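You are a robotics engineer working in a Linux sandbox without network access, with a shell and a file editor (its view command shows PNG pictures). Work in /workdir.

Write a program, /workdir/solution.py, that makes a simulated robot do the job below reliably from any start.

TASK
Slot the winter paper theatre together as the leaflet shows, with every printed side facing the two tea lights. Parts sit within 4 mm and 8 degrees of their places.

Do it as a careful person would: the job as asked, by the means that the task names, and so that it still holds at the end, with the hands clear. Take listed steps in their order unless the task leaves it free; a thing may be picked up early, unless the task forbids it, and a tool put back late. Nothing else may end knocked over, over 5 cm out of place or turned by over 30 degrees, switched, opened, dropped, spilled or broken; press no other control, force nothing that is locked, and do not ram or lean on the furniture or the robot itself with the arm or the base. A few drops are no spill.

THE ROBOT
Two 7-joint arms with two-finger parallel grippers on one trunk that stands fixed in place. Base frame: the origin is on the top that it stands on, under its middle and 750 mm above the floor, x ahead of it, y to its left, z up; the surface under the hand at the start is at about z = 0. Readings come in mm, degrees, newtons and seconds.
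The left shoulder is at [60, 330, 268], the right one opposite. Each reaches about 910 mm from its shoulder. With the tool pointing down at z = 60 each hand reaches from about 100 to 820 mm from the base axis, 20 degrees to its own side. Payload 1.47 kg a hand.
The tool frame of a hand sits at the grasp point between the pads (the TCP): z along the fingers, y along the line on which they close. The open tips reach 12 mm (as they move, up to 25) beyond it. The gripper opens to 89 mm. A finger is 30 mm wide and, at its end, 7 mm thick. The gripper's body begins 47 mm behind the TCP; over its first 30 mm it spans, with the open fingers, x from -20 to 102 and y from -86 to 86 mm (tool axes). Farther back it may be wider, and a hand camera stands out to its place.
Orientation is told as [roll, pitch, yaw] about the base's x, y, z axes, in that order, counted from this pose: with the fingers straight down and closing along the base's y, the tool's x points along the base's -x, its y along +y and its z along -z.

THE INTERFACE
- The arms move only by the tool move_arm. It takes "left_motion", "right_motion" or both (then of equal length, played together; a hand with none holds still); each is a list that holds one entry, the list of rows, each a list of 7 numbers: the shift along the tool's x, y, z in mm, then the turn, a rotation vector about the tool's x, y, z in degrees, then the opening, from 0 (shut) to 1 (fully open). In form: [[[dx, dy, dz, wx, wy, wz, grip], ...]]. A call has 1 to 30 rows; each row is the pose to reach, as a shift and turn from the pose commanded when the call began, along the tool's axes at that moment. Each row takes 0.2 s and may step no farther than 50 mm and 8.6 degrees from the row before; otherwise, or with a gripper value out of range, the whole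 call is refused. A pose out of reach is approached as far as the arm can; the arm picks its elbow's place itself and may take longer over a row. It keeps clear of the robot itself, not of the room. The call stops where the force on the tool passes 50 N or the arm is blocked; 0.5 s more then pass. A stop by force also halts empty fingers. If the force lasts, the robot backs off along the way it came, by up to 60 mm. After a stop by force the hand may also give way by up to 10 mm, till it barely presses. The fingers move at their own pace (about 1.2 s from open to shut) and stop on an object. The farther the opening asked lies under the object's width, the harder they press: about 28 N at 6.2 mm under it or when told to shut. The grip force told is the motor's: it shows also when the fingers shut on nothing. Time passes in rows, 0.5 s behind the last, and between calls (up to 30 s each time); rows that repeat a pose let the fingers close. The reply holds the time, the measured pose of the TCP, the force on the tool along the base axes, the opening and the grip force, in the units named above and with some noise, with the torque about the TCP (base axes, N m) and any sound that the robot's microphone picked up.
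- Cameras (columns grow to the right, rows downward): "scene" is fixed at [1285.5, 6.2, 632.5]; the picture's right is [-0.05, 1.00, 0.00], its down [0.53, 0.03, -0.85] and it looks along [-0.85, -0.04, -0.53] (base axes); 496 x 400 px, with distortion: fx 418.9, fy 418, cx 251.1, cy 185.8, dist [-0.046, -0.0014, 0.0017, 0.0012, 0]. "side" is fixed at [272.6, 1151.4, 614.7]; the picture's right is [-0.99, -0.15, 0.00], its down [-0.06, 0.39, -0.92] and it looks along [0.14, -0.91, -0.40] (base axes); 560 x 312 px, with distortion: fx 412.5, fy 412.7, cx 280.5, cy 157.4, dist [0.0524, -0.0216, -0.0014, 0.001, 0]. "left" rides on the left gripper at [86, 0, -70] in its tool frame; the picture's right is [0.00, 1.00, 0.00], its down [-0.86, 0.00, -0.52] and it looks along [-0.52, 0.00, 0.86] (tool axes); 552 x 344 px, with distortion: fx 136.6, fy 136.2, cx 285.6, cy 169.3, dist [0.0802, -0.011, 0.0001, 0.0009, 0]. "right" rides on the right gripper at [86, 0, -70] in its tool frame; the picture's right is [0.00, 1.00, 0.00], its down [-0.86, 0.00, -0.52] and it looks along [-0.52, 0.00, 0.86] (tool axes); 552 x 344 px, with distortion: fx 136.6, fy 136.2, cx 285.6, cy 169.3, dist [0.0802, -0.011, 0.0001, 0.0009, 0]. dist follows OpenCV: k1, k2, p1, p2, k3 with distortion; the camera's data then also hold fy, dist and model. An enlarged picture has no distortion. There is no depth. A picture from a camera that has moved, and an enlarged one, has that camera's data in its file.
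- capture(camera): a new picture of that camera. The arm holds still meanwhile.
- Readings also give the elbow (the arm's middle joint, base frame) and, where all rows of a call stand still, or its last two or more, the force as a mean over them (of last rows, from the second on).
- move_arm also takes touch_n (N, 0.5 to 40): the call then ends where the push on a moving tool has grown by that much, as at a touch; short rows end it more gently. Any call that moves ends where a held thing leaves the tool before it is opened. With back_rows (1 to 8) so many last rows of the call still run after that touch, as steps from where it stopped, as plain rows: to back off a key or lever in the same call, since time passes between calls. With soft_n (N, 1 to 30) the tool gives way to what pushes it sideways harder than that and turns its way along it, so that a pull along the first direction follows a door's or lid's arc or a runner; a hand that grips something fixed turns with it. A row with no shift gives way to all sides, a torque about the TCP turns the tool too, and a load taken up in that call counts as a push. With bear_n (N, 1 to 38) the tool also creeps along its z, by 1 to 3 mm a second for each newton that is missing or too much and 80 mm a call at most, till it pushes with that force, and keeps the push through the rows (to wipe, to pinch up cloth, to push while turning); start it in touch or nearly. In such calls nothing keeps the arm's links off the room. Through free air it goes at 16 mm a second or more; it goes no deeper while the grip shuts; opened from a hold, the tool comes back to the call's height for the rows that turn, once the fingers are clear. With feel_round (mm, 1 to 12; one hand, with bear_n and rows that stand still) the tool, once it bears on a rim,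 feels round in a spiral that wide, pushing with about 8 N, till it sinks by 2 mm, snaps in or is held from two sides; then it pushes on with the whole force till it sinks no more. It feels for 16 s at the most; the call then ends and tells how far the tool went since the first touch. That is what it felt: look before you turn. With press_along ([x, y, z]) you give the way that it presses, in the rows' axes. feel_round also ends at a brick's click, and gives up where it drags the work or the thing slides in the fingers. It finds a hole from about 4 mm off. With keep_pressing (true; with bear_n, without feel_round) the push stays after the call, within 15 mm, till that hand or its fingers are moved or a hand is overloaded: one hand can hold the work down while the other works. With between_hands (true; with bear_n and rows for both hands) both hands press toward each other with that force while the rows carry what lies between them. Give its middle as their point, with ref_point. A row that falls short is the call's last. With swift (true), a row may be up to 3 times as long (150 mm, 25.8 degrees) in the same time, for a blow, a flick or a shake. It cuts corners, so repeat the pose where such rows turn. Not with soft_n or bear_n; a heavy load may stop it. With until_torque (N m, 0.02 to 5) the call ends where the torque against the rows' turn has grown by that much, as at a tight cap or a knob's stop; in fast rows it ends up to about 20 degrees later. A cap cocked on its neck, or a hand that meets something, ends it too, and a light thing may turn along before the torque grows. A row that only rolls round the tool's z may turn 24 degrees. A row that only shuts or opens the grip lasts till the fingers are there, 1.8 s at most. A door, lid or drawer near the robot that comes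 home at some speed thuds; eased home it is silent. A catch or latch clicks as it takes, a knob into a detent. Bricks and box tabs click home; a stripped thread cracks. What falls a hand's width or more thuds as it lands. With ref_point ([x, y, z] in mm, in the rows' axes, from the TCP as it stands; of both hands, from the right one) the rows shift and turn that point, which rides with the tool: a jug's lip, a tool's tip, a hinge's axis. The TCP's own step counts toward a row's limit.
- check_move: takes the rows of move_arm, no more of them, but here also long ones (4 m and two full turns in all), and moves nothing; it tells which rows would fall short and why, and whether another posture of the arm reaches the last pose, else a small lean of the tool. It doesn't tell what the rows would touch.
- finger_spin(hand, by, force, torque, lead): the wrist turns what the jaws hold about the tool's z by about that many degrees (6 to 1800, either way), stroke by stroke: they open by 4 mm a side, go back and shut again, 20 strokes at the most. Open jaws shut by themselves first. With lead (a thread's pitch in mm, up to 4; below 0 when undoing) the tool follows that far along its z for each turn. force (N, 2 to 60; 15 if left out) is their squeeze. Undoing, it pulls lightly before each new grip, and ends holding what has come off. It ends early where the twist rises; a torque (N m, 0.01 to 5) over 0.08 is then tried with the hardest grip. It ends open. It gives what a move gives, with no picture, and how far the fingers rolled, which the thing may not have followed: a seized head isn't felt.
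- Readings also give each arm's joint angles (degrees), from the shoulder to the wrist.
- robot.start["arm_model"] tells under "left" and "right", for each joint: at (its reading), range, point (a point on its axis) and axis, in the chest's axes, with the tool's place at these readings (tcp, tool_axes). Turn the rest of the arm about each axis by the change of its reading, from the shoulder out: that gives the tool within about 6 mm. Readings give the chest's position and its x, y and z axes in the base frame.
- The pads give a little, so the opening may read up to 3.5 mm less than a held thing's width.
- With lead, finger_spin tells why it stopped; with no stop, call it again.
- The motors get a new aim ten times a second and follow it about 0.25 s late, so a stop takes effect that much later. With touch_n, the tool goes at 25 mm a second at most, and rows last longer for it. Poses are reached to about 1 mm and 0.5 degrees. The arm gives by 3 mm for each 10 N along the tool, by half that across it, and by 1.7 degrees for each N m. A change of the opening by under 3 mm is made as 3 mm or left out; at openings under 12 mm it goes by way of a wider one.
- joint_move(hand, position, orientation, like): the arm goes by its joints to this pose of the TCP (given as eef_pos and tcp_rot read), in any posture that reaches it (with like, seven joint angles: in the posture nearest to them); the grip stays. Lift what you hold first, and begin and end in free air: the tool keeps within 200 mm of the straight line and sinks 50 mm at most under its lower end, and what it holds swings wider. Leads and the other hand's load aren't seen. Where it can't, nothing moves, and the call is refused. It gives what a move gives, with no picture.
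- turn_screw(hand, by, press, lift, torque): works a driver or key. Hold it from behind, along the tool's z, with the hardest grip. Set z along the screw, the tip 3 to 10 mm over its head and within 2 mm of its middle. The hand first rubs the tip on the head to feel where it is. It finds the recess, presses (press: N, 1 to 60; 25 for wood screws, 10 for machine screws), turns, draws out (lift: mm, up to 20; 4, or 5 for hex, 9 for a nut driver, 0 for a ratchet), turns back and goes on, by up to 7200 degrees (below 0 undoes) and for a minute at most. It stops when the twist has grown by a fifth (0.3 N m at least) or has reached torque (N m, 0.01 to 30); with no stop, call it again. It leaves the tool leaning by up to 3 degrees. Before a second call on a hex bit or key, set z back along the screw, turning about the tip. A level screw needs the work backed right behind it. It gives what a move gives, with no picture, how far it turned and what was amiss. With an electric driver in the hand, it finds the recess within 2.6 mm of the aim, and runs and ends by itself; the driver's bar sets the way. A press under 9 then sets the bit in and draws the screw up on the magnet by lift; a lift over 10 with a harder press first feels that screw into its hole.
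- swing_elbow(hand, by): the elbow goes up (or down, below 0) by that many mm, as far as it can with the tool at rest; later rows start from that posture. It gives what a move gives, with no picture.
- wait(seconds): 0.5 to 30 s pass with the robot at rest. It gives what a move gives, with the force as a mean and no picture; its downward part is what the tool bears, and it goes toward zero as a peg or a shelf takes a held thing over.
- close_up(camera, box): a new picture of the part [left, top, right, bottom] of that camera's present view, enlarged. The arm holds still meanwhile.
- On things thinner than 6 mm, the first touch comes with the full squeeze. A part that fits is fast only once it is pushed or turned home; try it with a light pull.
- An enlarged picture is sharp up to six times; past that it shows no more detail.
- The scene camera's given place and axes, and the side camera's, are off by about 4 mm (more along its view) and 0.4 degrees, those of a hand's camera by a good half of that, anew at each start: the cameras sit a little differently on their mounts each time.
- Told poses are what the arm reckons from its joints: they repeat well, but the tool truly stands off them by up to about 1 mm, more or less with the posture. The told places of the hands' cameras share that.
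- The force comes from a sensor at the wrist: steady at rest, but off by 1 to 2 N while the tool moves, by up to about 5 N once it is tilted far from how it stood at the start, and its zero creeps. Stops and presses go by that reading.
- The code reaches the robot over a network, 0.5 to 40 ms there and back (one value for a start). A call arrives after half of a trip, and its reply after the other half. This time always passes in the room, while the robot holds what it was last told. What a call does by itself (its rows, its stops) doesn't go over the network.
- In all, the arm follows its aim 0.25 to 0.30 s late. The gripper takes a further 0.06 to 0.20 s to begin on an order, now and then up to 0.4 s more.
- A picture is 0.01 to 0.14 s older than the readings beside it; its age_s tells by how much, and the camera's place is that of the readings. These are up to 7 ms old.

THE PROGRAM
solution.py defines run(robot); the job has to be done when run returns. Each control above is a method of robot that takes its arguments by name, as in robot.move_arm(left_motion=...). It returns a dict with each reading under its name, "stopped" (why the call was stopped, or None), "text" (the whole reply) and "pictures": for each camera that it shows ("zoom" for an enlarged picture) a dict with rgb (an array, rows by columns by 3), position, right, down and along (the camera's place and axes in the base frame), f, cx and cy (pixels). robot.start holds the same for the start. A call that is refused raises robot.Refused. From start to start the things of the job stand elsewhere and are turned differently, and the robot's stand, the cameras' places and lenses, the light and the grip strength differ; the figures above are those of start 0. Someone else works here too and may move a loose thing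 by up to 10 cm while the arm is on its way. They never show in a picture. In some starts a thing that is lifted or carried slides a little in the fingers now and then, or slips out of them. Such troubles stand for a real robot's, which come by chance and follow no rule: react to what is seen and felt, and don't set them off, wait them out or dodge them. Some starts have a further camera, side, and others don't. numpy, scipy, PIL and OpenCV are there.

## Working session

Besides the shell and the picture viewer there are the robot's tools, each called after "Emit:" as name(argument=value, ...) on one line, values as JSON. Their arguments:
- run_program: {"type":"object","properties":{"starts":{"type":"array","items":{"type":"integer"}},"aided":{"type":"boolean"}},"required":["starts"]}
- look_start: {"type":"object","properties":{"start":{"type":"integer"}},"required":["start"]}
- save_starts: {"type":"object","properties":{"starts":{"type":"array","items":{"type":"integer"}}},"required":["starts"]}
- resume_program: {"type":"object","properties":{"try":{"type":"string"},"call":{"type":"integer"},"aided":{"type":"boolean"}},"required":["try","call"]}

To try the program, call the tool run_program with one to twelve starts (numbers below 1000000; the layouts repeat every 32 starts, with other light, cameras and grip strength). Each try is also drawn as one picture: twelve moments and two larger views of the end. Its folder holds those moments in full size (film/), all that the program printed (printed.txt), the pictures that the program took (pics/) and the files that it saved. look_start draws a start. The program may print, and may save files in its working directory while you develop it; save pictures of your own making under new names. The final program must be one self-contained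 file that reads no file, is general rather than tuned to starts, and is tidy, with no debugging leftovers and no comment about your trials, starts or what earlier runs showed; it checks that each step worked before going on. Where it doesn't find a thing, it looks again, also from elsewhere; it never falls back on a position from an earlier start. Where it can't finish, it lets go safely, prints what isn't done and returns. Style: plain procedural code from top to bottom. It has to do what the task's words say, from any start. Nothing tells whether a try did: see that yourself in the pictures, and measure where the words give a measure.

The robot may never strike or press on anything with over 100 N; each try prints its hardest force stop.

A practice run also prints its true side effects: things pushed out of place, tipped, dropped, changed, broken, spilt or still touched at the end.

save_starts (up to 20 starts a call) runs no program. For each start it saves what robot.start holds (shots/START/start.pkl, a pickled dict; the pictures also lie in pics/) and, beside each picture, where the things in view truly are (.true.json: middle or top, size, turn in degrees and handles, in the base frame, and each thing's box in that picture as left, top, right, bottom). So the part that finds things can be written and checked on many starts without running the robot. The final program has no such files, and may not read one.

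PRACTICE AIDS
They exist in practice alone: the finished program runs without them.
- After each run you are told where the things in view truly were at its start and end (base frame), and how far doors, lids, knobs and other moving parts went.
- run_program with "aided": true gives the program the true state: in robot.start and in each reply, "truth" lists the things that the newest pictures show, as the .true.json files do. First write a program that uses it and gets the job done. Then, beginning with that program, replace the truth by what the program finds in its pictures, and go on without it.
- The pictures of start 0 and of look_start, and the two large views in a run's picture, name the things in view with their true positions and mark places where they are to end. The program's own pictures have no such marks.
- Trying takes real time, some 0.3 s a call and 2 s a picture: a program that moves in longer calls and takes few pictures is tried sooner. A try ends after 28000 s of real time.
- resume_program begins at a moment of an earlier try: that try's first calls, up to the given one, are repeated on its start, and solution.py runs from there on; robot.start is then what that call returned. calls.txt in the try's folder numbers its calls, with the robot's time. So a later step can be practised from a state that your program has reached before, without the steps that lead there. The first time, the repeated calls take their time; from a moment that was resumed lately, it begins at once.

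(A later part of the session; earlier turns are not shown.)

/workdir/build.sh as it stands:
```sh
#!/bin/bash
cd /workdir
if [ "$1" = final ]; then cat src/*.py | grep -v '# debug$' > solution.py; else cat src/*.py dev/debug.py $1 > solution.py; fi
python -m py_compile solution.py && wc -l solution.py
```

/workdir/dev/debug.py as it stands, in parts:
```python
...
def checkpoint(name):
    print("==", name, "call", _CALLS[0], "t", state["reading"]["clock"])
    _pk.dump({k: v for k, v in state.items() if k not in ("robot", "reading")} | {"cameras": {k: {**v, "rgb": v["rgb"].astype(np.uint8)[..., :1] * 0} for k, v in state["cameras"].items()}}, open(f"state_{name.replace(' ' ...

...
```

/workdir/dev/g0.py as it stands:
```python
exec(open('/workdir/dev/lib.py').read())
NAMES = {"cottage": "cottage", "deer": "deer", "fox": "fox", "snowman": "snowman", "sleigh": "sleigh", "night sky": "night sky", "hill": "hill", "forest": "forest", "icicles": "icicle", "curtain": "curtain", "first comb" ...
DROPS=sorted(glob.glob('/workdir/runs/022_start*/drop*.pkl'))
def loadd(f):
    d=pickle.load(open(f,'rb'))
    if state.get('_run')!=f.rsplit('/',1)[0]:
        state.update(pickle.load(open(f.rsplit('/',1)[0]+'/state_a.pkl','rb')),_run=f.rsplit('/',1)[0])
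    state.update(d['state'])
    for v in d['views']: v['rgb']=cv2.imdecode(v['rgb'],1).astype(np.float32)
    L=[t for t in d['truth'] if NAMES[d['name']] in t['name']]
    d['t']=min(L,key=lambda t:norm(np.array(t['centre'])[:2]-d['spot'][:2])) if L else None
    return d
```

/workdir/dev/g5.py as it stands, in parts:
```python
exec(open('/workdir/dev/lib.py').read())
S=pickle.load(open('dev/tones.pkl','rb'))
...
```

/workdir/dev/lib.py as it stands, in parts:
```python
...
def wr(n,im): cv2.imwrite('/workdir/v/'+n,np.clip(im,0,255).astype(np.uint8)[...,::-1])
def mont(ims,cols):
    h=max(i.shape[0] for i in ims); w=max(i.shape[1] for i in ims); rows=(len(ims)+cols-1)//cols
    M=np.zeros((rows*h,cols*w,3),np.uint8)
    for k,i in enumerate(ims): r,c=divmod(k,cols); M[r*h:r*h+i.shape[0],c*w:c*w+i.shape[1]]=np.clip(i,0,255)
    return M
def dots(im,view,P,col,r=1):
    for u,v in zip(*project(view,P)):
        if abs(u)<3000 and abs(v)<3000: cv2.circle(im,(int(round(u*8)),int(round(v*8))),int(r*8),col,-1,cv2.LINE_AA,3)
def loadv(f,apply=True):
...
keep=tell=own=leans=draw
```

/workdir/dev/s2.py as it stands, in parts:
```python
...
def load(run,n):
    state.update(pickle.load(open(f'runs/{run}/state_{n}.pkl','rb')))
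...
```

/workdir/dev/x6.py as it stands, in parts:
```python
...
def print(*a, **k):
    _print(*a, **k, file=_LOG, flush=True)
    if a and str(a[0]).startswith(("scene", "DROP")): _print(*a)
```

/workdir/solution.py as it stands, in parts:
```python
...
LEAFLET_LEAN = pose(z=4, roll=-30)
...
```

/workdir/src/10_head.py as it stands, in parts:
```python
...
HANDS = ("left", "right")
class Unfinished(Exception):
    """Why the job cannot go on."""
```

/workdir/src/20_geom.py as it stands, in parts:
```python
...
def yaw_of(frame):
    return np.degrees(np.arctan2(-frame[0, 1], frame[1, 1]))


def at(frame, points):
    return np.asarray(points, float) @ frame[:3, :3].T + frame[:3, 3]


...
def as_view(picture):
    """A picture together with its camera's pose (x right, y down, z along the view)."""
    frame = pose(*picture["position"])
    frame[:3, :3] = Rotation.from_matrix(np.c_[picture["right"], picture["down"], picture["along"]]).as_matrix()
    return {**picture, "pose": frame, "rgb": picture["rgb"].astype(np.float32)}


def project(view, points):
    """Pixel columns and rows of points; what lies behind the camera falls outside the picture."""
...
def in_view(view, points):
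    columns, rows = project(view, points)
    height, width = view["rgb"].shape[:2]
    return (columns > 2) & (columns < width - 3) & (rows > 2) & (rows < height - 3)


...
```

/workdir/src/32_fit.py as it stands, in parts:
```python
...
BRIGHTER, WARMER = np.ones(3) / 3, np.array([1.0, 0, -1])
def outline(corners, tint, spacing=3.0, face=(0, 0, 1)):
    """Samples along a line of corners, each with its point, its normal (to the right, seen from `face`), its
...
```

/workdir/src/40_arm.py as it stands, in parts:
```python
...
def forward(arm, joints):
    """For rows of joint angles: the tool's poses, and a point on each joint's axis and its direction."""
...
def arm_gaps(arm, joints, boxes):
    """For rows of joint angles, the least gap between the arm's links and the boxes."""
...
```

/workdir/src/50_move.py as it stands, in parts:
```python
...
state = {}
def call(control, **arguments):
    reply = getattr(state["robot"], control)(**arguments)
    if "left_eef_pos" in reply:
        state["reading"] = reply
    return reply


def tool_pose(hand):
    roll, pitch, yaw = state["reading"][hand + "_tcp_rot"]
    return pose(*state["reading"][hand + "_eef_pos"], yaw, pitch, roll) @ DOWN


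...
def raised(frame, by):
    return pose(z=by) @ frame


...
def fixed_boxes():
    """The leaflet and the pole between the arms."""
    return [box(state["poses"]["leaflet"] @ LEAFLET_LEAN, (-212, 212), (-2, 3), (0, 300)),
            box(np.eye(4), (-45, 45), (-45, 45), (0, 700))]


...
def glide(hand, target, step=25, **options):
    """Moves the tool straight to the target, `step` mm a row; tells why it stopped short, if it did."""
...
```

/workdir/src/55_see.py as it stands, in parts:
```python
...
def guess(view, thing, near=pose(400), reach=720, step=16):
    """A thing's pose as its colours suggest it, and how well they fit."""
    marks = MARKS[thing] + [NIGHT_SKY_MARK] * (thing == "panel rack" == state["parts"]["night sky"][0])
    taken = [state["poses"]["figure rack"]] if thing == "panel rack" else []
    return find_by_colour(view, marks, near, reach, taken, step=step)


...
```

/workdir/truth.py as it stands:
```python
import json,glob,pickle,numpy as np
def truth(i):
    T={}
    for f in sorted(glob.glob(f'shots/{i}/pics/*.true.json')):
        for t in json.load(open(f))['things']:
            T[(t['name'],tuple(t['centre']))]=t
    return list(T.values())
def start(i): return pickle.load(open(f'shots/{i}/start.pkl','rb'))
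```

```bash
cd /workdir && cat > dev/g6.py <<'E'
exec(open('/workdir/dev/g0.py').read())
corners = at(LEAFLET_LEAN, [(-210, 0, 0), (210, 0, 0), (210, 0, 297), (-210, 0, 297), (-210, 0, 0)])
edges = outline(corners, -BRIGHTER / 6, 6, -LEAFLET_LEAN[:3, 1]); ims=[]
for i,s in ((0,0),(12,11),(25,14),(35,3)):
    d=loadd(DROPS[i]); S=start(s); print(state['poses']['leaflet'][:3,3],yaw_of(state['poses']['leaflet']))
    v=as_view(S['pictures']['scene']); v['pose']=v['pose']@state['corrections']['scene']
    for v in (v,d['views'][0],d['views'][1],d['views'][3]):
        im=v['rgb'].astype(np.uint8).copy(); dots(im,v,at(state['poses']['leaflet'],edges[:,0]),(255,0,0)); ims.append(cv2.resize(im,None,fx=.85,fy=.85))
wr('g6.png',mont(ims,4))
E
python dev/g6.py
```

```text
[ 287.06 -193.63    0.  ] 134.1
[ 332.49 -110.18    0.  ] 86.0
[ 346.13 -148.16    0.  ] 91.1
[323.11  17.     0.  ] 88.5
```

View /workdir/v/g6.png

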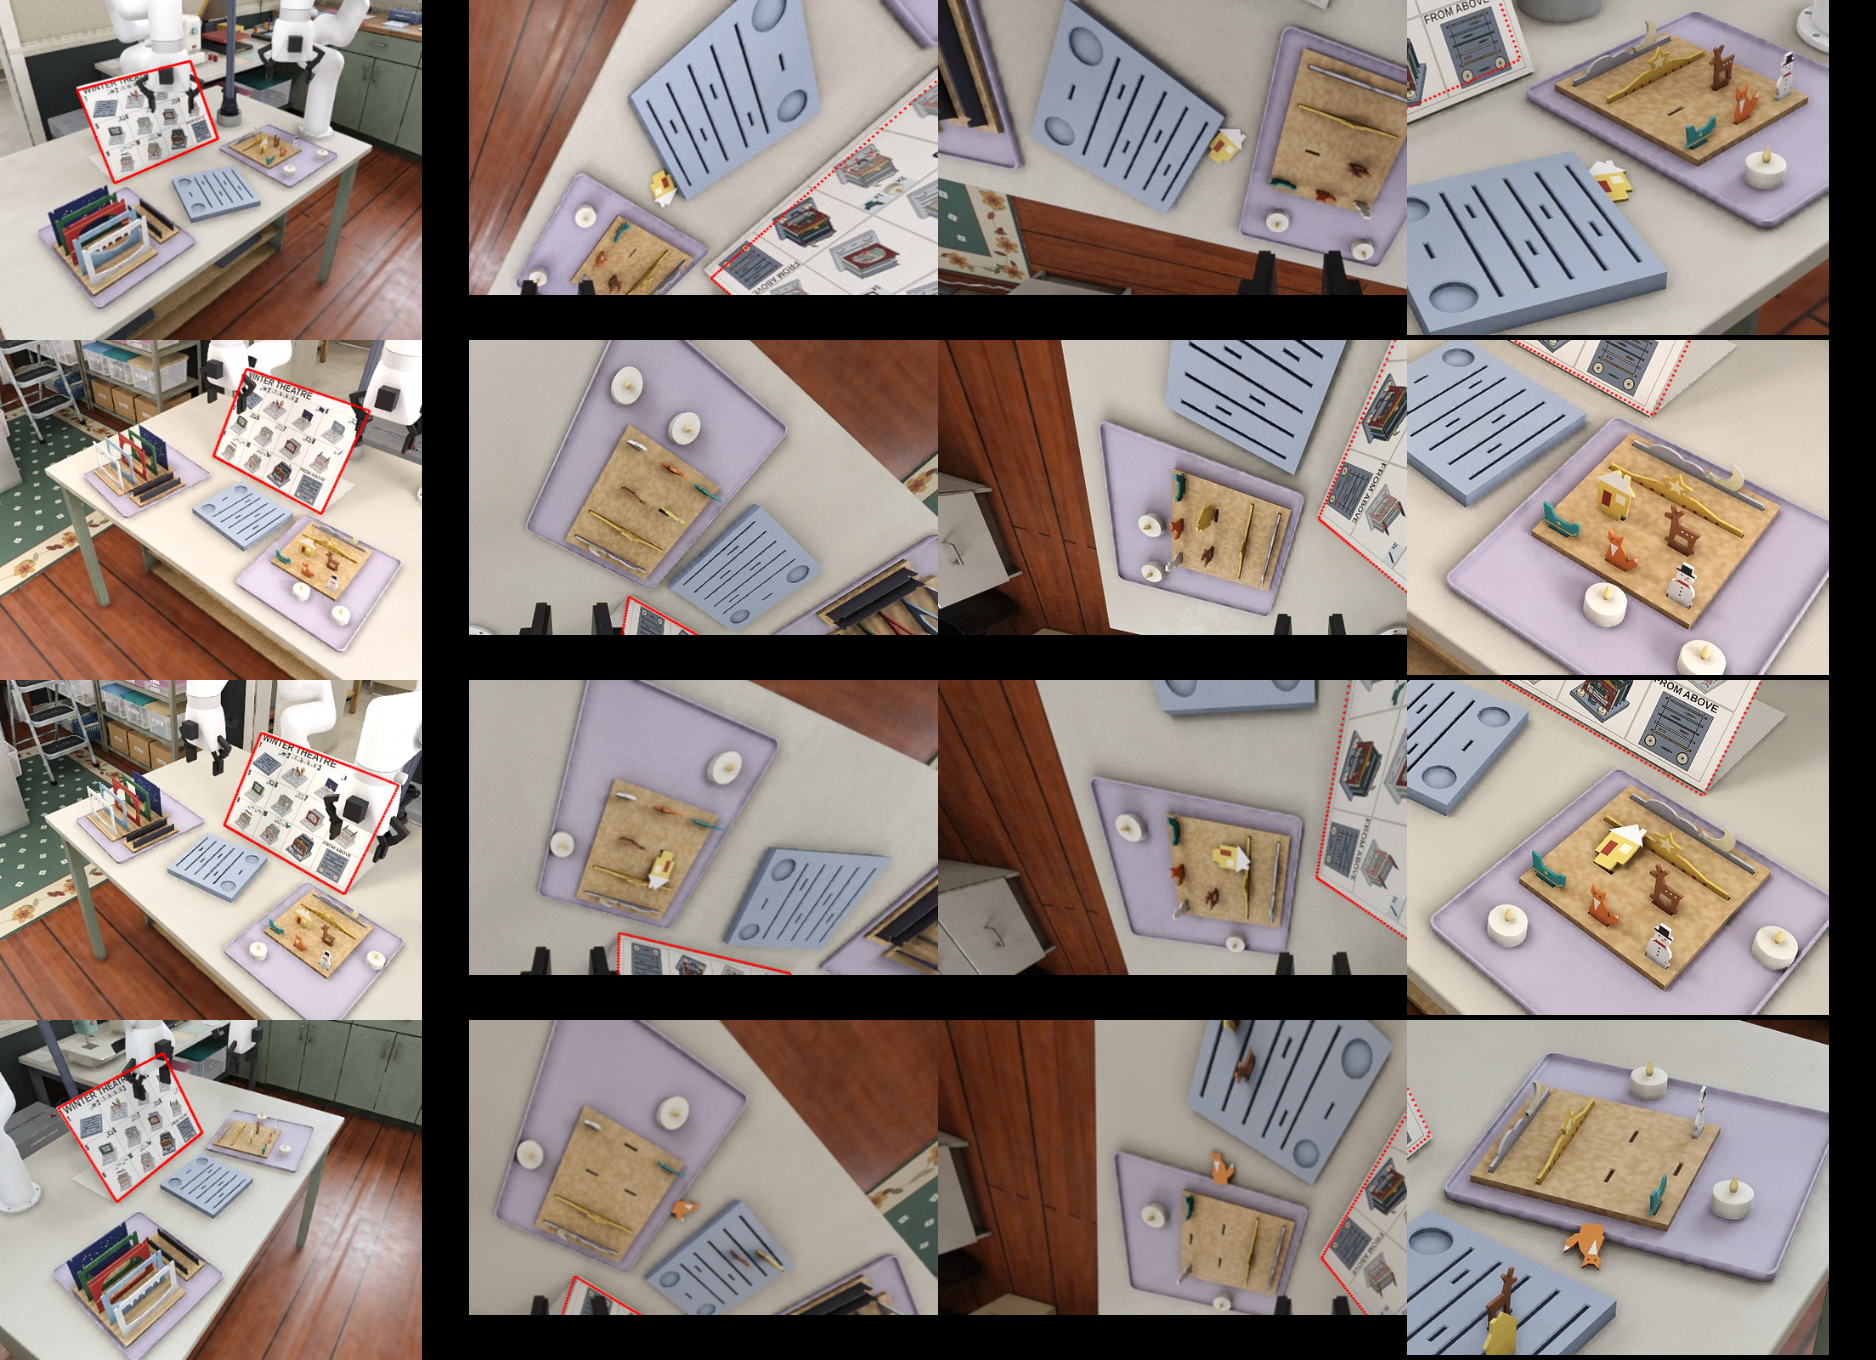

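```bash
cd /workdir && ls runs/022_start0 | grep -v -E '^(drop|fit)' ; head -40 runs/022_start0/log.txt | cut -c1-200; grep -h STOP runs/022_start*/log.txt | cut -c1-200; head -70 runs/022_start0/calls.txt | cut -c1-170
```

```text
calls.txt
film
film.png
log.txt
pics
printed.txt
solution.py
state_a.pkl
state_z.pkl
leaflet [ 290. -184.] 134 0.88
stage [466. -34.] -156 0.87
figure rack [220. 128.] 136 0.53
panel rack [ 708. -282.] 138 0.4
leaflet [ 287. -194.] 134 0.93 0.85
   recognise panel rack [-3.  9.  1.] 0.45
   measure panel rack [ 0.11  0.14 -0.19 -0.25] z -0.19 0.93 218 218
   recognise figure rack [0. 3. 3.] 0.71
   measure figure rack [-0.38  0.25  1.55  0.07] z 1.55 0.8 224 224
   recognise stage [   6.    4. -179.] 0.94
   measure stage [-0.07  0.66  2.07  0.17] z 2.07 0.88 260 850
   measure stage [0.54 1.98 0.07 0.08] z 2.14 0.85 257 847
   measure stage [ 1.22  0.11  0.09 -0.06] z 2.23 0.74 259 849
   measure stage [ 0.93 -1.21  0.31  0.  ] z 2.53 0.93 245 829
   measure stage [-1.11 -0.97 -0.28  0.09] z 2.26 0.89 249 838
   measure stage [-1.53  0.96 -0.4  -0.07] z 1.86 0.89 247 837
   measure stage [ 0.81 -0.37 -0.39  0.01] z 1.48 0.81 226 799
calibrated left [-0.65  0.89  2.89  0.3   0.3   0.07] [0.22 0.17 0.18 0.19 0.18 0.19]
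   measure stage [ 0.21  2.38 -1.97 -0.11] z -1.96 0.94 249 839
   measure stage [ 1.84 -2.24 -0.07  0.01] z -2.03 0.96 260 850
   measure stage [-1.68 -2.46 -0.   -0.02] z -2.03 0.97 260 850
   measure stage [-2.68  0.89  0.11 -0.01] z -1.92 0.94 245 833
   measure stage [ 0.47  3.13 -0.06 -0.01] z -1.98 0.96 251 841
   measure stage [-0.32  0.04  0.09  0.  ] z -1.9 0.79 228 776
calibrated right [-1.46  1.66 -1.83  0.07 -0.19 -0.02] [0.1  0.18 0.12 0.16 0.19 0.22]
   measure stage [ 4.7   2.21 -1.37  0.23] z -1.38 0.67 260 850
   measure figure rack [ 0.83 -6.03 -1.72  0.13] z -0.17 0.84 145 145
   measure panel rack [ 3.65 -7.43  0.04  0.02] z -0.16 0.68 179 179
scene [-2.75 -6.35 -5.92 -0.15 -0.12 -0.04] 12 1.79
   measure stage [ 0.98 -1.32  0.87  0.38] z 0.87 0.97 260 850
   measure figure rack [ 1.61  0.28 -1.29  0.22] z 0.26 0.95 146 146
   measure panel rack [-0.24 -1.61  0.42  0.16] z 0.23 0.95 181 181
scene [ 0.67 -5.55 -6.74 -0.08 -0.29  0.12] 12 1.58
   measure stage [ 1.06 -1.35  1.44  0.34] z 1.44 0.97 260 850
   measure figure rack [ 2.15  0.59 -1.46  0.12] z 0.09 0.84 148 148
   measure panel rack [-0.08 -1.39  0.52  0.19] z 0.33 0.86 182 182
scene [ 3.59 -4.66 -7.4  -0.02 -0.45  0.24] 12 1.6
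   light first tea light [359. 192.   3.] 0.59
   light second tea light [257. 315.   3.] 0.65
== a call 76 t 117.9
1 1.6 s move_arm
2 3.8 s move_arm
3 5.7 s move_arm
4 7.9 s move_arm
5 7.9 s capture
6 14.6 s joint_move
7 16.4 s joint_move
8 17.7 s wait
9 21.4 s joint_move
10 22.7 s wait
11 22.7 s close_up
12 25.5 s joint_move
13 26.8 s wait
14 26.8 s close_up
15 30.2 s joint_move
16 31.5 s wait
17 33.2 s joint_move
18 34.7 s joint_move
19 36.0 s wait
20 36.0 s close_up
21 38.7 s joint_move
22 40.0 s wait
23 40.0 s close_up
24 47.9 s joint_move
25 49.2 s wait
26 49.2 s close_up
27 51.9 s joint_move
28 53.2 s wait
29 53.2 s close_up
30 55.9 s joint_move
31 57.2 s wait
32 57.2 s close_up
33 59.9 s joint_move
34 61.2 s wait
35 61.2 s close_up
36 63.8 s joint_move
37 65.1 s wait
38 65.1 s close_up
39 66.5 s joint_move
40 67.8 s wait
41 67.8 s close_up
42 70.8 s joint_move
43 72.8 s joint_move
44 74.1 s wait
45 76.8 s joint_move
46 78.7 s joint_move
47 80.0 s wait
48 80.0 s close_up
49 83.4 s joint_move
50 84.7 s wait
51 84.7 s close_up
52 87.3 s joint_move
53 88.6 s wait
54 88.6 s close_up
55 91.2 s joint_move
56 92.5 s wait
57 92.6 s close_up
58 95.2 s joint_move
59 96.5 s wait
60 96.5 s close_up
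61 98.6 s joint_move
62 100.0 s wait
63 100.0 s close_up
64 103.7 s joint_move
65 106.3 s joint_move
66 107.6 s wait
67 107.6 s close_up
68 107.6 s close_up
69 107.6 s close_up
70 112.4 s joint_move
```

```bash
cd /workdir && ls runs/022_start0/pics | head -30 | tr '\n' ' '; sed -n 70,105p runs/022_start0/calls.txt | tr '\n' ';'; tail -5 runs/022_start0/printed.txt | cut -c1-600; cat > dev/g7.py <<'E'
exec(open('/workdir/dev/lib.py').read())
import json
from PIL import Image
state.update(pickle.load(open('runs/022_start0/state_a.pkl','rb')))
corners = at(LEAFLET_LEAN, [(-210, 0, 0), (210, 0, 0), (210, 0, 297), (-210, 0, 297), (-210, 0, 0)])
edges = outline(corners, -BRIGHTER / 6, 6, -LEAFLET_LEAN[:3, 1]); ims=[]
for f in sorted(glob.glob('runs/022_start0/pics/*.png'))[:34]:
    j=json.load(open(f[:-4]+'.json')); j['rgb']=np.array(Image.open(f).convert('RGB'))
    try: v=as_view(j)
    except Exception as e: print(f,j.keys()); continue
    im=v['rgb'].astype(np.uint8).copy(); P=at(state['poses']['leaflet'],edges[:,0])
    if in_view(v,P).sum()<10: continue
    dots(im,v,P,(255,0,0)); cv2.putText(im,f.split('/')[-1],(5,25),0,.8,(0,0,255),2); ims.append(cv2.resize(im,None,fx=.6,fy=.6))
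wr('g7.png',mont(ims,5))
E
python dev/g7.py
```

```text
000_left.json 000_left.png 000_right.json 000_right.png 000_scene.json 000_scene.png 000_side.json 000_side.png 006_scene.json 006_scene.png 014_zoom.json 014_zoom.png 018_zoom.json 018_zoom.png 025_zoom.json 025_zoom.png 029_zoom.json 029_zoom.png 033_zoom.json 033_zoom.png 037_zoom.json 037_zoom.png 040_zoom.json 040_zoom.png 044_zoom.json 044_zoom.png 048_zoom.json 048_zoom.png 051_zoom.json 051_zoom.png 70 112.4 s joint_move;71 113.9 s joint_move;72 115.2 s wait;73 115.2 s close_up;74 116.6 s joint_move;75 117.9 s wait;76 117.9 s close_up;77 119.3 s move_arm;78 122.1 s joint_move;79 123.5 s wait;80 123.5 s close_up;81 125.9 s move_arm;82 125.9 s close_up;83 127.3 s move_arm;84 130.1 s move_arm;85 131.9 s move_arm;86 133.6 s move_arm;87 135.8 s move_arm;88 137.2 s joint_move;89 138.5 s wait;90 140.2 s move_arm;91 141.8 s move_arm;92 143.4 s move_arm;93 146.0 s joint_move;94 147.3 s wait;95 147.3 s close_up;96 150.9 s joint_move;97 152.2 s wait;98 152.2 s close_up;99 154.9 s joint_move;100 156.2 s wait;101 156.2 s close_up;102 157.9 s joint_move;103 159.4 s joint_move;104 160.7 s wait;105 160.7 s close_up;DROP first comb 4 379
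DROP second comb 4 415
DROP moon crest 4 445
DROP star crest 4 480
DROP sleigh 4 511
```

View /workdir/v/g7.png

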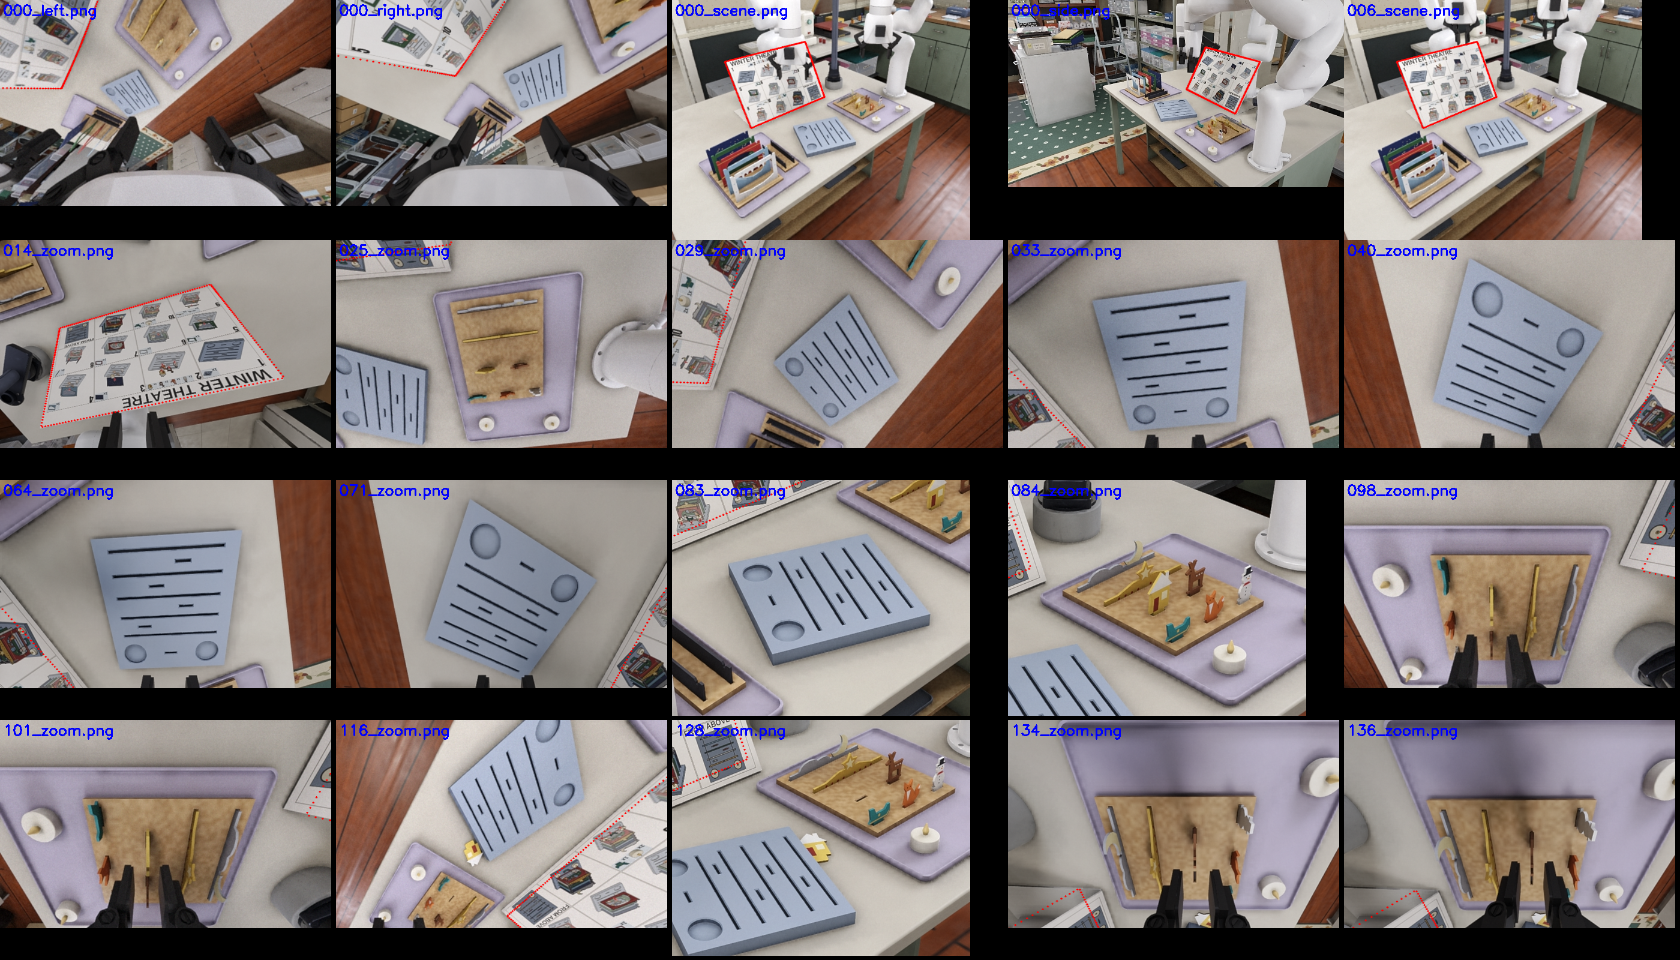

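```bash
cd /workdir && ls -d runs/*start0 runs/*start32 2>/dev/null | tr '\n' ' '; cat runs/022_start0/pics/018_zoom.json | head -c 900; cat > dev/g7.py <<'E'
exec(open('/workdir/dev/lib.py').read())
import json
from PIL import Image
state.update(pickle.load(open('runs/022_start0/state_a.pkl','rb')))
corners = at(LEAFLET_LEAN, [(-210, 0, 0), (210, 0, 0), (210, 0, 297), (-210, 0, 297), (-210, 0, 0)])
edges = outline(corners, -BRIGHTER / 6, 6, -LEAFLET_LEAN[:3, 1]); ims=[]
for r in sys.argv[1:]:
  n=0
  for f in sorted(glob.glob(f'runs/{r}/pics/*.png'))[4:44]:
    j=json.load(open(f[:-4]+'.json')); j['rgb']=np.array(Image.open(f).convert('RGB'))
    v=as_view(j); im=v['rgb'].astype(np.uint8).copy(); P=at(state['poses']['leaflet'],edges[:,0])
    if in_view(v,P).sum()<10 or n>=5: continue
    n+=1; dots(im,v,P,(255,0,0)); cv2.putText(im,r[:3]+f.split('/')[-1],(5,25),0,.8,(0,0,255),2); ims.append(cv2.resize(im,None,fx=.6,fy=.6))
wr('g7.png',mont(ims,5))
E
python dev/g7.py 012_start0 013_start0
```

```text
runs/001_start0 runs/004_start0 runs/006_start0 runs/007_start0 runs/008_start0 runs/009_start0 runs/013_start0 runs/022_start0 {"position": [743.5, -279.1, 430.2], "right": [0.0746, -0.9972, -0.0004], "down": [-0.8516, -0.0639, 0.5204], "along": [-0.5189, -0.0384, -0.8539], "f": 299.5, "cx": 277.3, "cy": 342.7, "age_s": 0.043}
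```

View /workdir/v/g7.png

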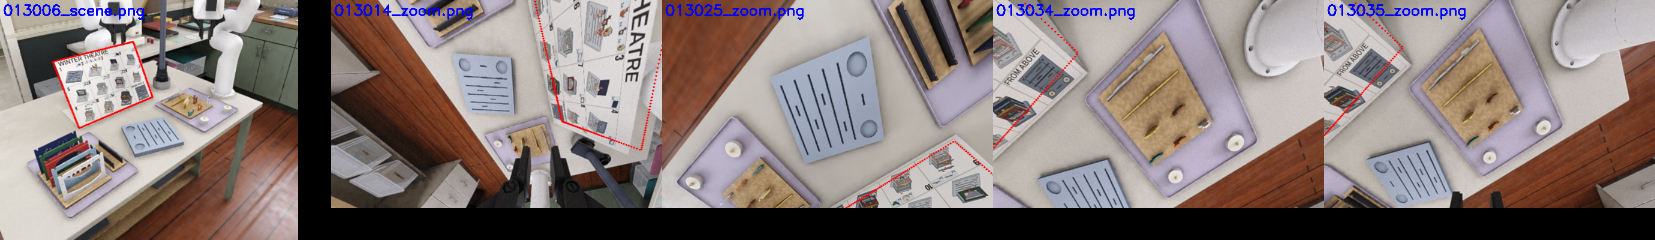

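```bash
cd /workdir && cat > dev/x7.py <<'E'
def tell(*a, **k): pass
leans = own = draw = keep = tell
_jm = joint_move
def joint_move(hand, joints, tool):
    _jm(hand, joints, tool); call("wait", seconds=0.5)
    v = as_view(call("capture", camera="scene")["pictures"]["scene"]); F, s = guess(v, "leaflet", state["poses"]["leaflet"], 80, 8)
    print("JM", _CALLS[0], hand, tool[:3, 3].round(), np.round(joints), "gap", arm_gaps(state["arms"][hand], joints[None], fixed_boxes()).round(), "leaflet", F[:2, 3].round(), round(yaw_of(F)), round(s, 2))
def calibrate(hand): raise Unfinished("stop")
E
./build.sh dev/x7.py
```

```text
1327 solution.py
```

Emit:
run_program(starts=[0])

```text
start 0: the program ran to its end; ended at 57 s after 46 calls; force stops 0; side effects: none; picture: runs/023_start0/film.png
truly, at the start (base frame, mm): theatre stage middle [468.0, -37.0, 9.0], turned 24.0 degrees; curtain panel middle [703.0, -288.0, 61.0], turned 138.0 degrees; icicle panel middle [759.0, -227.0, 61.0], turned 138.0 degrees; forest panel middle [678.0, -316.0, 61.0], turned 138.0 degrees; hill panel middle [732.0, -257.0, 61.0], turned 138.0 degrees; night sky panel middle [651.0, -345.0, 61.0], turned 138.0 degrees; card cottage middle [257.0, 116.0, 37.0], turned 135.0 degrees; card deer middle [209.0, 164.0, 34.0], turned 135.0 degrees; card fox middle [269.0, 182.0, 29.0], turned 135.0 degrees; card snowman middle [226.0, 226.0, 34.0], turned 135.0 degrees; card sleigh middle [317.0, 134.0, 23.0], turned 135.0 degrees; notched comb middle [618.0, -207.0, 20.0], turned -132.0 degrees; battery tea light middle [360.0, 190.0, 23.0], turned 135.0 degrees; notched comb middle [591.0, -183.0, 20.0], turned -132.0 degrees; battery tea light middle [257.0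, 313.0, 23.0], turned -90.0 degrees; star crest middle [194.0, 102.0, 28.0], turned 135.0 degrees
truly, at the end (base frame, mm): theatre stage middle [468.0, -37.0, 9.0], turned 24.0 degrees; curtain panel middle [703.0, -288.0, 61.0], turned 138.0 degrees; icicle panel middle [759.0, -227.0, 61.0], turned 138.0 degrees; forest panel middle [678.0, -316.0, 61.0], turned 138.0 degrees; hill panel middle [732.0, -257.0, 61.0], turned 138.0 degrees; night sky panel middle [651.0, -345.0, 61.0], turned 138.0 degrees; card cottage middle [257.0, 116.0, 37.0], turned 135.0 degrees; card deer middle [209.0, 164.0, 34.0], turned 135.0 degrees; card fox middle [269.0, 182.0, 29.0], turned 135.0 degrees; card snowman middle [226.0, 226.0, 34.0], turned 135.0 degrees; card sleigh middle [317.0, 134.0, 23.0], turned 135.0 degrees; notched comb middle [618.0, -207.0, 20.0], turned -132.0 degrees; battery tea light middle [360.0, 190.0, 23.0], turned 135.0 degrees; notched comb middle [591.0, -183.0, 20.0], turned -132.0 degrees; battery tea light middle [257.0, 313.0, 23.0], turned -90.0 degrees; star crest middle [194.0, 102.0, 28.0], turned 135.0 degrees
leaflet [ 290. -184.] 134 0.87
stage [466. -34.] 24 0.88
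figure rack [220. 128.] 136 0.54
panel rack [ 708. -282.] 138 0.4
JM 8 left [401. 353. 398.] [ 10. -25. -10. 113.  -4.  92. -89.] gap [209.] leaflet [ 290. -184.] 134 0.87
JM 11 left [330. 540. 390.] [-38. -25.   0. 114.   0.  91. -38.] gap [133.] leaflet [ 291. -185.] 134 0.86
JM 15 right [ 213. -242.  400.] [ 30. -55.   0. 129.  -0. 106.  -0.] gap [38.] leaflet [ 288. -185.] 134 0.82
leaflet [ 286. -193.] 134 0.93 0.88
JM 20 right [ 658. -286.  360.] [ 4. 30.  0. 55.  0. 96. -0.] gap [23.] leaflet [ 288. -184.] 135 0.83
   recognise panel rack [-2.  9.  0.] 0.44
   measure panel rack [ 0.25  0.12 -0.38 -0.15] z -0.38 0.91 165 165
JM 25 right [ 330. -540.  390.] [-38. -25.   0. 114.   0.  91. -38.] gap [29.] leaflet [ 314. -175.] 133 0.87
JM 29 left [361. 323. 378.] [  1. -33.  -0. 122.  -0.  91. -69.] gap [209.] leaflet [ 316. -176.] 132 0.84
JM 32 left [259. 159. 360.] [  41.  -41.    0.  130.    0.   91. -101.] gap [164.] leaflet [ 314. -176.] 132 0.86
   recognise figure rack [-4.  4.  0.] 0.69
   measure figure rack [-0.22  0.17  1.38 -0.15] z 1.38 0.78 224 224
JM 37 left [470.  -4. 360.] [  39.   11.    0.   82.    0.   87. -153.] gap [168.] leaflet [ 316. -176.] 132 0.84
   recognise stage [ 0. -4. -0.] 0.92
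   measure stage [-0.09  0.67  2.19  0.1 ] z 2.19 0.84 260 850
JM 42 left [497. 325. 390.] [  0.  -7.   0.  98.   0.  89. -95.] gap [209.] leaflet [ 316. -176.] 132 0.82
JM 45 left [330. 540. 390.] [-38. -25.   0. 114.   0.  91. -38.] gap [133.] leaflet [ 316. -176.] 132 0.83
Not done: stop
```

```bash
cd /workdir && cat > dev/x8.py <<'E'
def tell(*a, **k): pass
leans = own = draw = tell
def run(robot):
    start = robot.start
    state.update(robot=robot, reading=start, poses={}, corrections={}, grips=dict.fromkeys(HANDS, 1.0), parts={},
                 cameras={name: as_view(picture) for name, picture in start["pictures"].items()},
                 arms={hand: {"chest": np.array(start["chest position"], float), **{key: np.array(value, float) for key, value in start["arm_model"][hand].items()}} for hand in HANDS})
    for hand in HANDS: state["cameras"][hand]["pose"] = inv(tool_pose(hand)) @ state["cameras"][hand]["pose"]
    checkpoint("a")
    for hand in HANDS: glide(hand, raised(tool_pose(hand), 450 - tool_pose(hand)[2, 3]))
    for jl, jr in (([0, -20, 0, 90, 0, 90, 0], [0, -20, 0, 90, 0, 90, 0]), ([-85, -20, 0, 90, 0, 90, 0], [-85, -20, 0, 90, 0, 90, 0]), ([60, -20, 0, 80, 0, 60, 0], [-40, -20, 0, 90, 90, 90, 0])):
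        for hand, j in zip(HANDS, (jl, jr)):
            j = np.array(j, float)
            try: joint_move(hand, j, forward(state["arms"][hand], j[None])[0][0])
            except robot.Refused as e: print(e)
        call("wait", seconds=1)
        for cam in ("scene", "side"):
            if cam in state["cameras"]: keep(cam, as_view(call("capture", camera=cam)["pictures"][cam]))
        for hand in HANDS: keep(hand, as_view(call("capture", camera=hand)["pictures"][hand]))
    print(state["arms"]["right"]["point"], state["arms"]["right"]["axis"], state["arms"]["left"]["axis"], state["arms"]["right"]["range"])
E
./build.sh dev/x8.py; python - <<'E'
exec(open('/workdir/dev/lib.py').read())
for i in range(20):
    S=start(i); print(i,[(k,np.round(p['position']).tolist()) for k,p in S['pictures'].items() if k not in HANDS])
E
```

```text
1339 solution.py
0 [('scene', [1286.0, 6.0, 632.0]), ('side', [273.0, 1151.0, 615.0])]
1 [('scene', [838.0, 493.0, 904.0]), ('side', [1144.0, 1076.0, 512.0])]
2 [('scene', [1316.0, -273.0, 1168.0]), ('side', [1303.0, -335.0, 509.0])]
3 [('scene', [947.0, -670.0, 737.0]), ('side', [805.0, 846.0, 410.0])]
4 [('scene', [1036.0, 365.0, 722.0]), ('side', [1240.0, 1169.0, 840.0])]
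5 [('scene', [780.0, 346.0, 890.0]), ('side', [976.0, 984.0, 372.0])]
6 [('scene', [1168.0, 573.0, 1084.0]), ('side', [969.0, 1053.0, 516.0])]
7 [('scene', [1008.0, 560.0, 744.0]), ('side', [882.0, -1256.0, 560.0])]
8 [('scene', [1075.0, 529.0, 1060.0]), ('side', [844.0, -1085.0, 410.0])]
9 [('scene', [1024.0, -823.0, 698.0]), ('side', [1020.0, 953.0, 474.0])]
10 [('scene', [1038.0, 817.0, 613.0]), ('side', [946.0, -966.0, 686.0])]
11 [('scene', [1141.0, 421.0, 712.0]), ('side', [726.0, -998.0, 382.0])]
12 [('scene', [920.0, 464.0, 726.0]), ('side', [915.0, 1005.0, 408.0])]
13 [('scene', [964.0, 383.0, 779.0]), ('side', [867.0, -1085.0, 405.0])]
14 [('scene', [1100.0, 365.0, 750.0]), ('side', [1301.0, -848.0, 337.0])]
15 [('scene', [1052.0, -212.0, 1029.0]), ('side', [254.0, 865.0, 500.0])]
16 [('scene', [1270.0, 592.0, 894.0]), ('side', [832.0, 640.0, 418.0])]
17 [('scene', [1243.0, 575.0, 920.0]), ('side', [880.0, -1084.0, 541.0])]
18 [('scene', [989.0, -537.0, 847.0]), ('side', [890.0, 1195.0, 411.0])]
19 [('scene', [953.0, 190.0, 936.0]), ('side', [1158.0, -885.0, 522.0])]
```

Emit:
run_program(starts=[2])

```text
start 2: the program ran to its end; ended at 26 s after 23 calls; force stops 0; side effects: none; picture: runs/024_start2/film.png
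truly, at the start (base frame, mm): theatre stage middle [413.0, -89.0, 9.0], turned -144.0 degrees; curtain panel middle [704.0, -257.0, 61.0], turned 138.0 degrees; icicle panel middle [759.0, -196.0, 61.0], turned 138.0 degrees; forest panel middle [678.0, -285.0, 61.0], turned 138.0 degrees; hill panel middle [732.0, -226.0, 61.0], turned 138.0 degrees; night sky panel middle [651.0, -314.0, 61.0], turned 138.0 degrees; card cottage middle [251.0, 101.0, 37.0], turned 128.0 degrees; card deer middle [209.0, 154.0, 34.0], turned 128.0 degrees; card fox middle [270.0, 165.0, 29.0], turned 128.0 degrees; card snowman middle [232.0, 214.0, 34.0], turned 128.0 degrees; card sleigh middle [312.0, 113.0, 23.0], turned 128.0 degrees; notched comb middle [619.0, -176.0, 20.0], turned -132.0 degrees; battery tea light middle [198.0, 271.0, 23.0], turned 62.0 degrees; notched comb middle [592.0, -151.0, 20.0], turned -132.0 degrees; battery tea light middle [302.0, 280.0, 23.0], turned -10.0 degrees; star crest middle [186.0, 94.0, 28.0], turned 128.0 degrees
truly, at the end (base frame, mm): theatre stage middle [413.0, -89.0, 9.0], turned -144.0 degrees; curtain panel middle [704.0, -257.0, 61.0], turned 138.0 degrees; icicle panel middle [759.0, -196.0, 61.0], turned 138.0 degrees; forest panel middle [678.0, -285.0, 61.0], turned 138.0 degrees; hill panel middle [732.0, -226.0, 61.0], turned 138.0 degrees; night sky panel middle [651.0, -314.0, 61.0], turned 138.0 degrees; card cottage middle [251.0, 101.0, 37.0], turned 128.0 degrees; card deer middle [209.0, 154.0, 34.0], turned 128.0 degrees; card fox middle [270.0, 165.0, 29.0], turned 128.0 degrees; card snowman middle [232.0, 214.0, 34.0], turned 128.0 degrees; card sleigh middle [312.0, 113.0, 23.0], turned 128.0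 degrees; notched comb middle [619.0, -176.0, 20.0], turned -132.0 degrees; battery tea light middle [198.0, 271.0, 23.0], turned 62.0 degrees; notched comb middle [592.0, -151.0, 20.0], turned -132.0 degrees; battery tea light middle [302.0, 280.0, 23.0], turned -10.0 degrees; star crest middle [186.0, 94.0, 28.0], turned 128.0 degrees
== a call 0 t 0.0
[[  60.  -330.     0. ]
 [  60.  -330.     0. ]
 [  -8.8 -326.4  284.8]
 [  34.7 -353.8  295.7]
 [ 312.1 -535.3  411.6]
 [ 312.1 -535.3  411.6]
 [ 376.7 -574.9  314.4]] [[ 0.    0.    1.  ]
 [ 0.05  1.    0.  ]
 [-0.23  0.01  0.97]
 [ 0.51  0.85  0.11]
 [ 0.85 -0.52  0.12]
 [ 0.52  0.85  0.  ]
 [-0.    0.   -1.  ]] [[ 0.    0.   -1.  ]
 [ 1.    0.05  0.  ]
 [ 0.03 -0.7  -0.72]
 [ 0.44  0.65 -0.61]
 [-0.76  0.64  0.13]
 [ 0.64  0.77 -0.  ]
 [-0.    0.    1.  ]] [[-175.  175.]
 [-116.  118.]
 [-175.  175.]
 [  -3.  181.]
 [-175.  175.]
 [ -95.  178.]
 [-175.  175.]]
```

```bash
cd /workdir && cat > dev/g8.py <<'E'
exec(open('/workdir/dev/lib.py').read())
ims=[]
def links0(arm,joints):
    tools, points, axes = forward(arm, joints)
    bend = points[:, 4] + axes[:, 4] * ((points[:, 3] - points[:, 4]) * axes[:, 4]).sum(1)[:, None]
    wrist = tools[:, :3, 3] - 247 * tools[:, :3, 2]
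    return ((points[:, 1], points[:, 2], 76), (points[:, 2], points[:, 3], 70), (points[:, 3], bend, 60), (bend, points[:, 4], 58), (points[:, 4], wrist, 62), (wrist, wrist + 110 * tools[:, :3, 2], 52))
LN=globals().get('arm_links',links0)
for f in sorted(glob.glob('runs/024_start2/v*_s*.pkl')):
    d,v=loadv(f); s=2.0; im=cv2.resize(v['rgb'],None,fx=s,fy=s,interpolation=cv2.INTER_CUBIC).clip(0,255).astype(np.uint8)
    for hand in HANDS:
        j=np.array([state['reading'][hand+'_joint angles']],float); m=np.zeros(im.shape[:2],np.uint8)
        for a,b,r in LN(state['arms'][hand],j):
            P=np.linspace(a[0],b[0],20); D=at(inv(v['pose']),P)[:,2]
            for u,w,z in zip(*project(v,P),D): cv2.circle(m,(int((u+.5)*s),int((w+.5)*s)),int(r*v['f']/z*s),1,-1)
        im[cv2.morphologyEx(m,cv2.MORPH_GRADIENT,np.ones((2,2)))>0]=(255,0,0)
        _,P,A=forward(state['arms'][hand],j)
        for k in (1,3,5):
            for u,w in zip(*project(v,P[0,k]+np.arange(0,151,50)[:,None]*A[0,k])): cv2.circle(im,(int((u+.5)*s),int((w+.5)*s)),2,(0,160,0),-1)
    ims.append(im[:520,100:-100] if 'scene' in f else im[:520,150:-150]); print(f,j.round(),state['reading']['left_joint angles'])
wr('g8.png',mont(ims,2))
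E
python dev/g8.py
```

```text
runs/024_start2/v0006_scene.pkl [[  0. -20.  -0.  90.  -0.  90.   0.]] [0.0, -20.2, -0.2, 90.3, 0.2, 89.7, -0.2]
runs/024_start2/v0007_side.pkl [[  0. -20.  -0.  90.  -0.  90.   0.]] [0.0, -20.2, -0.2, 90.3, 0.2, 89.7, -0.2]
runs/024_start2/v0013_scene.pkl [[-82. -20.  -2.  90.  -1.  90.   1.]] [-81.9, -19.9, -2.0, 89.8, -1.2, 90.3, 0.8]
runs/024_start2/v0014_side.pkl [[-82. -20.  -2.  90.  -1.  90.   1.]] [-81.9, -19.9, -2.0, 89.8, -1.2, 90.3, 0.8]
runs/024_start2/v0020_scene.pkl [[-38. -20.  -1.  90.  89.  89.   0.]] [57.1, -19.9, 1.7, 79.9, 1.7, 60.2, -1.0]
runs/024_start2/v0021_side.pkl [[-38. -20.  -1.  90.  89.  89.   0.]] [57.1, -19.9, 1.7, 79.9, 1.7, 60.2, -1.0]
```

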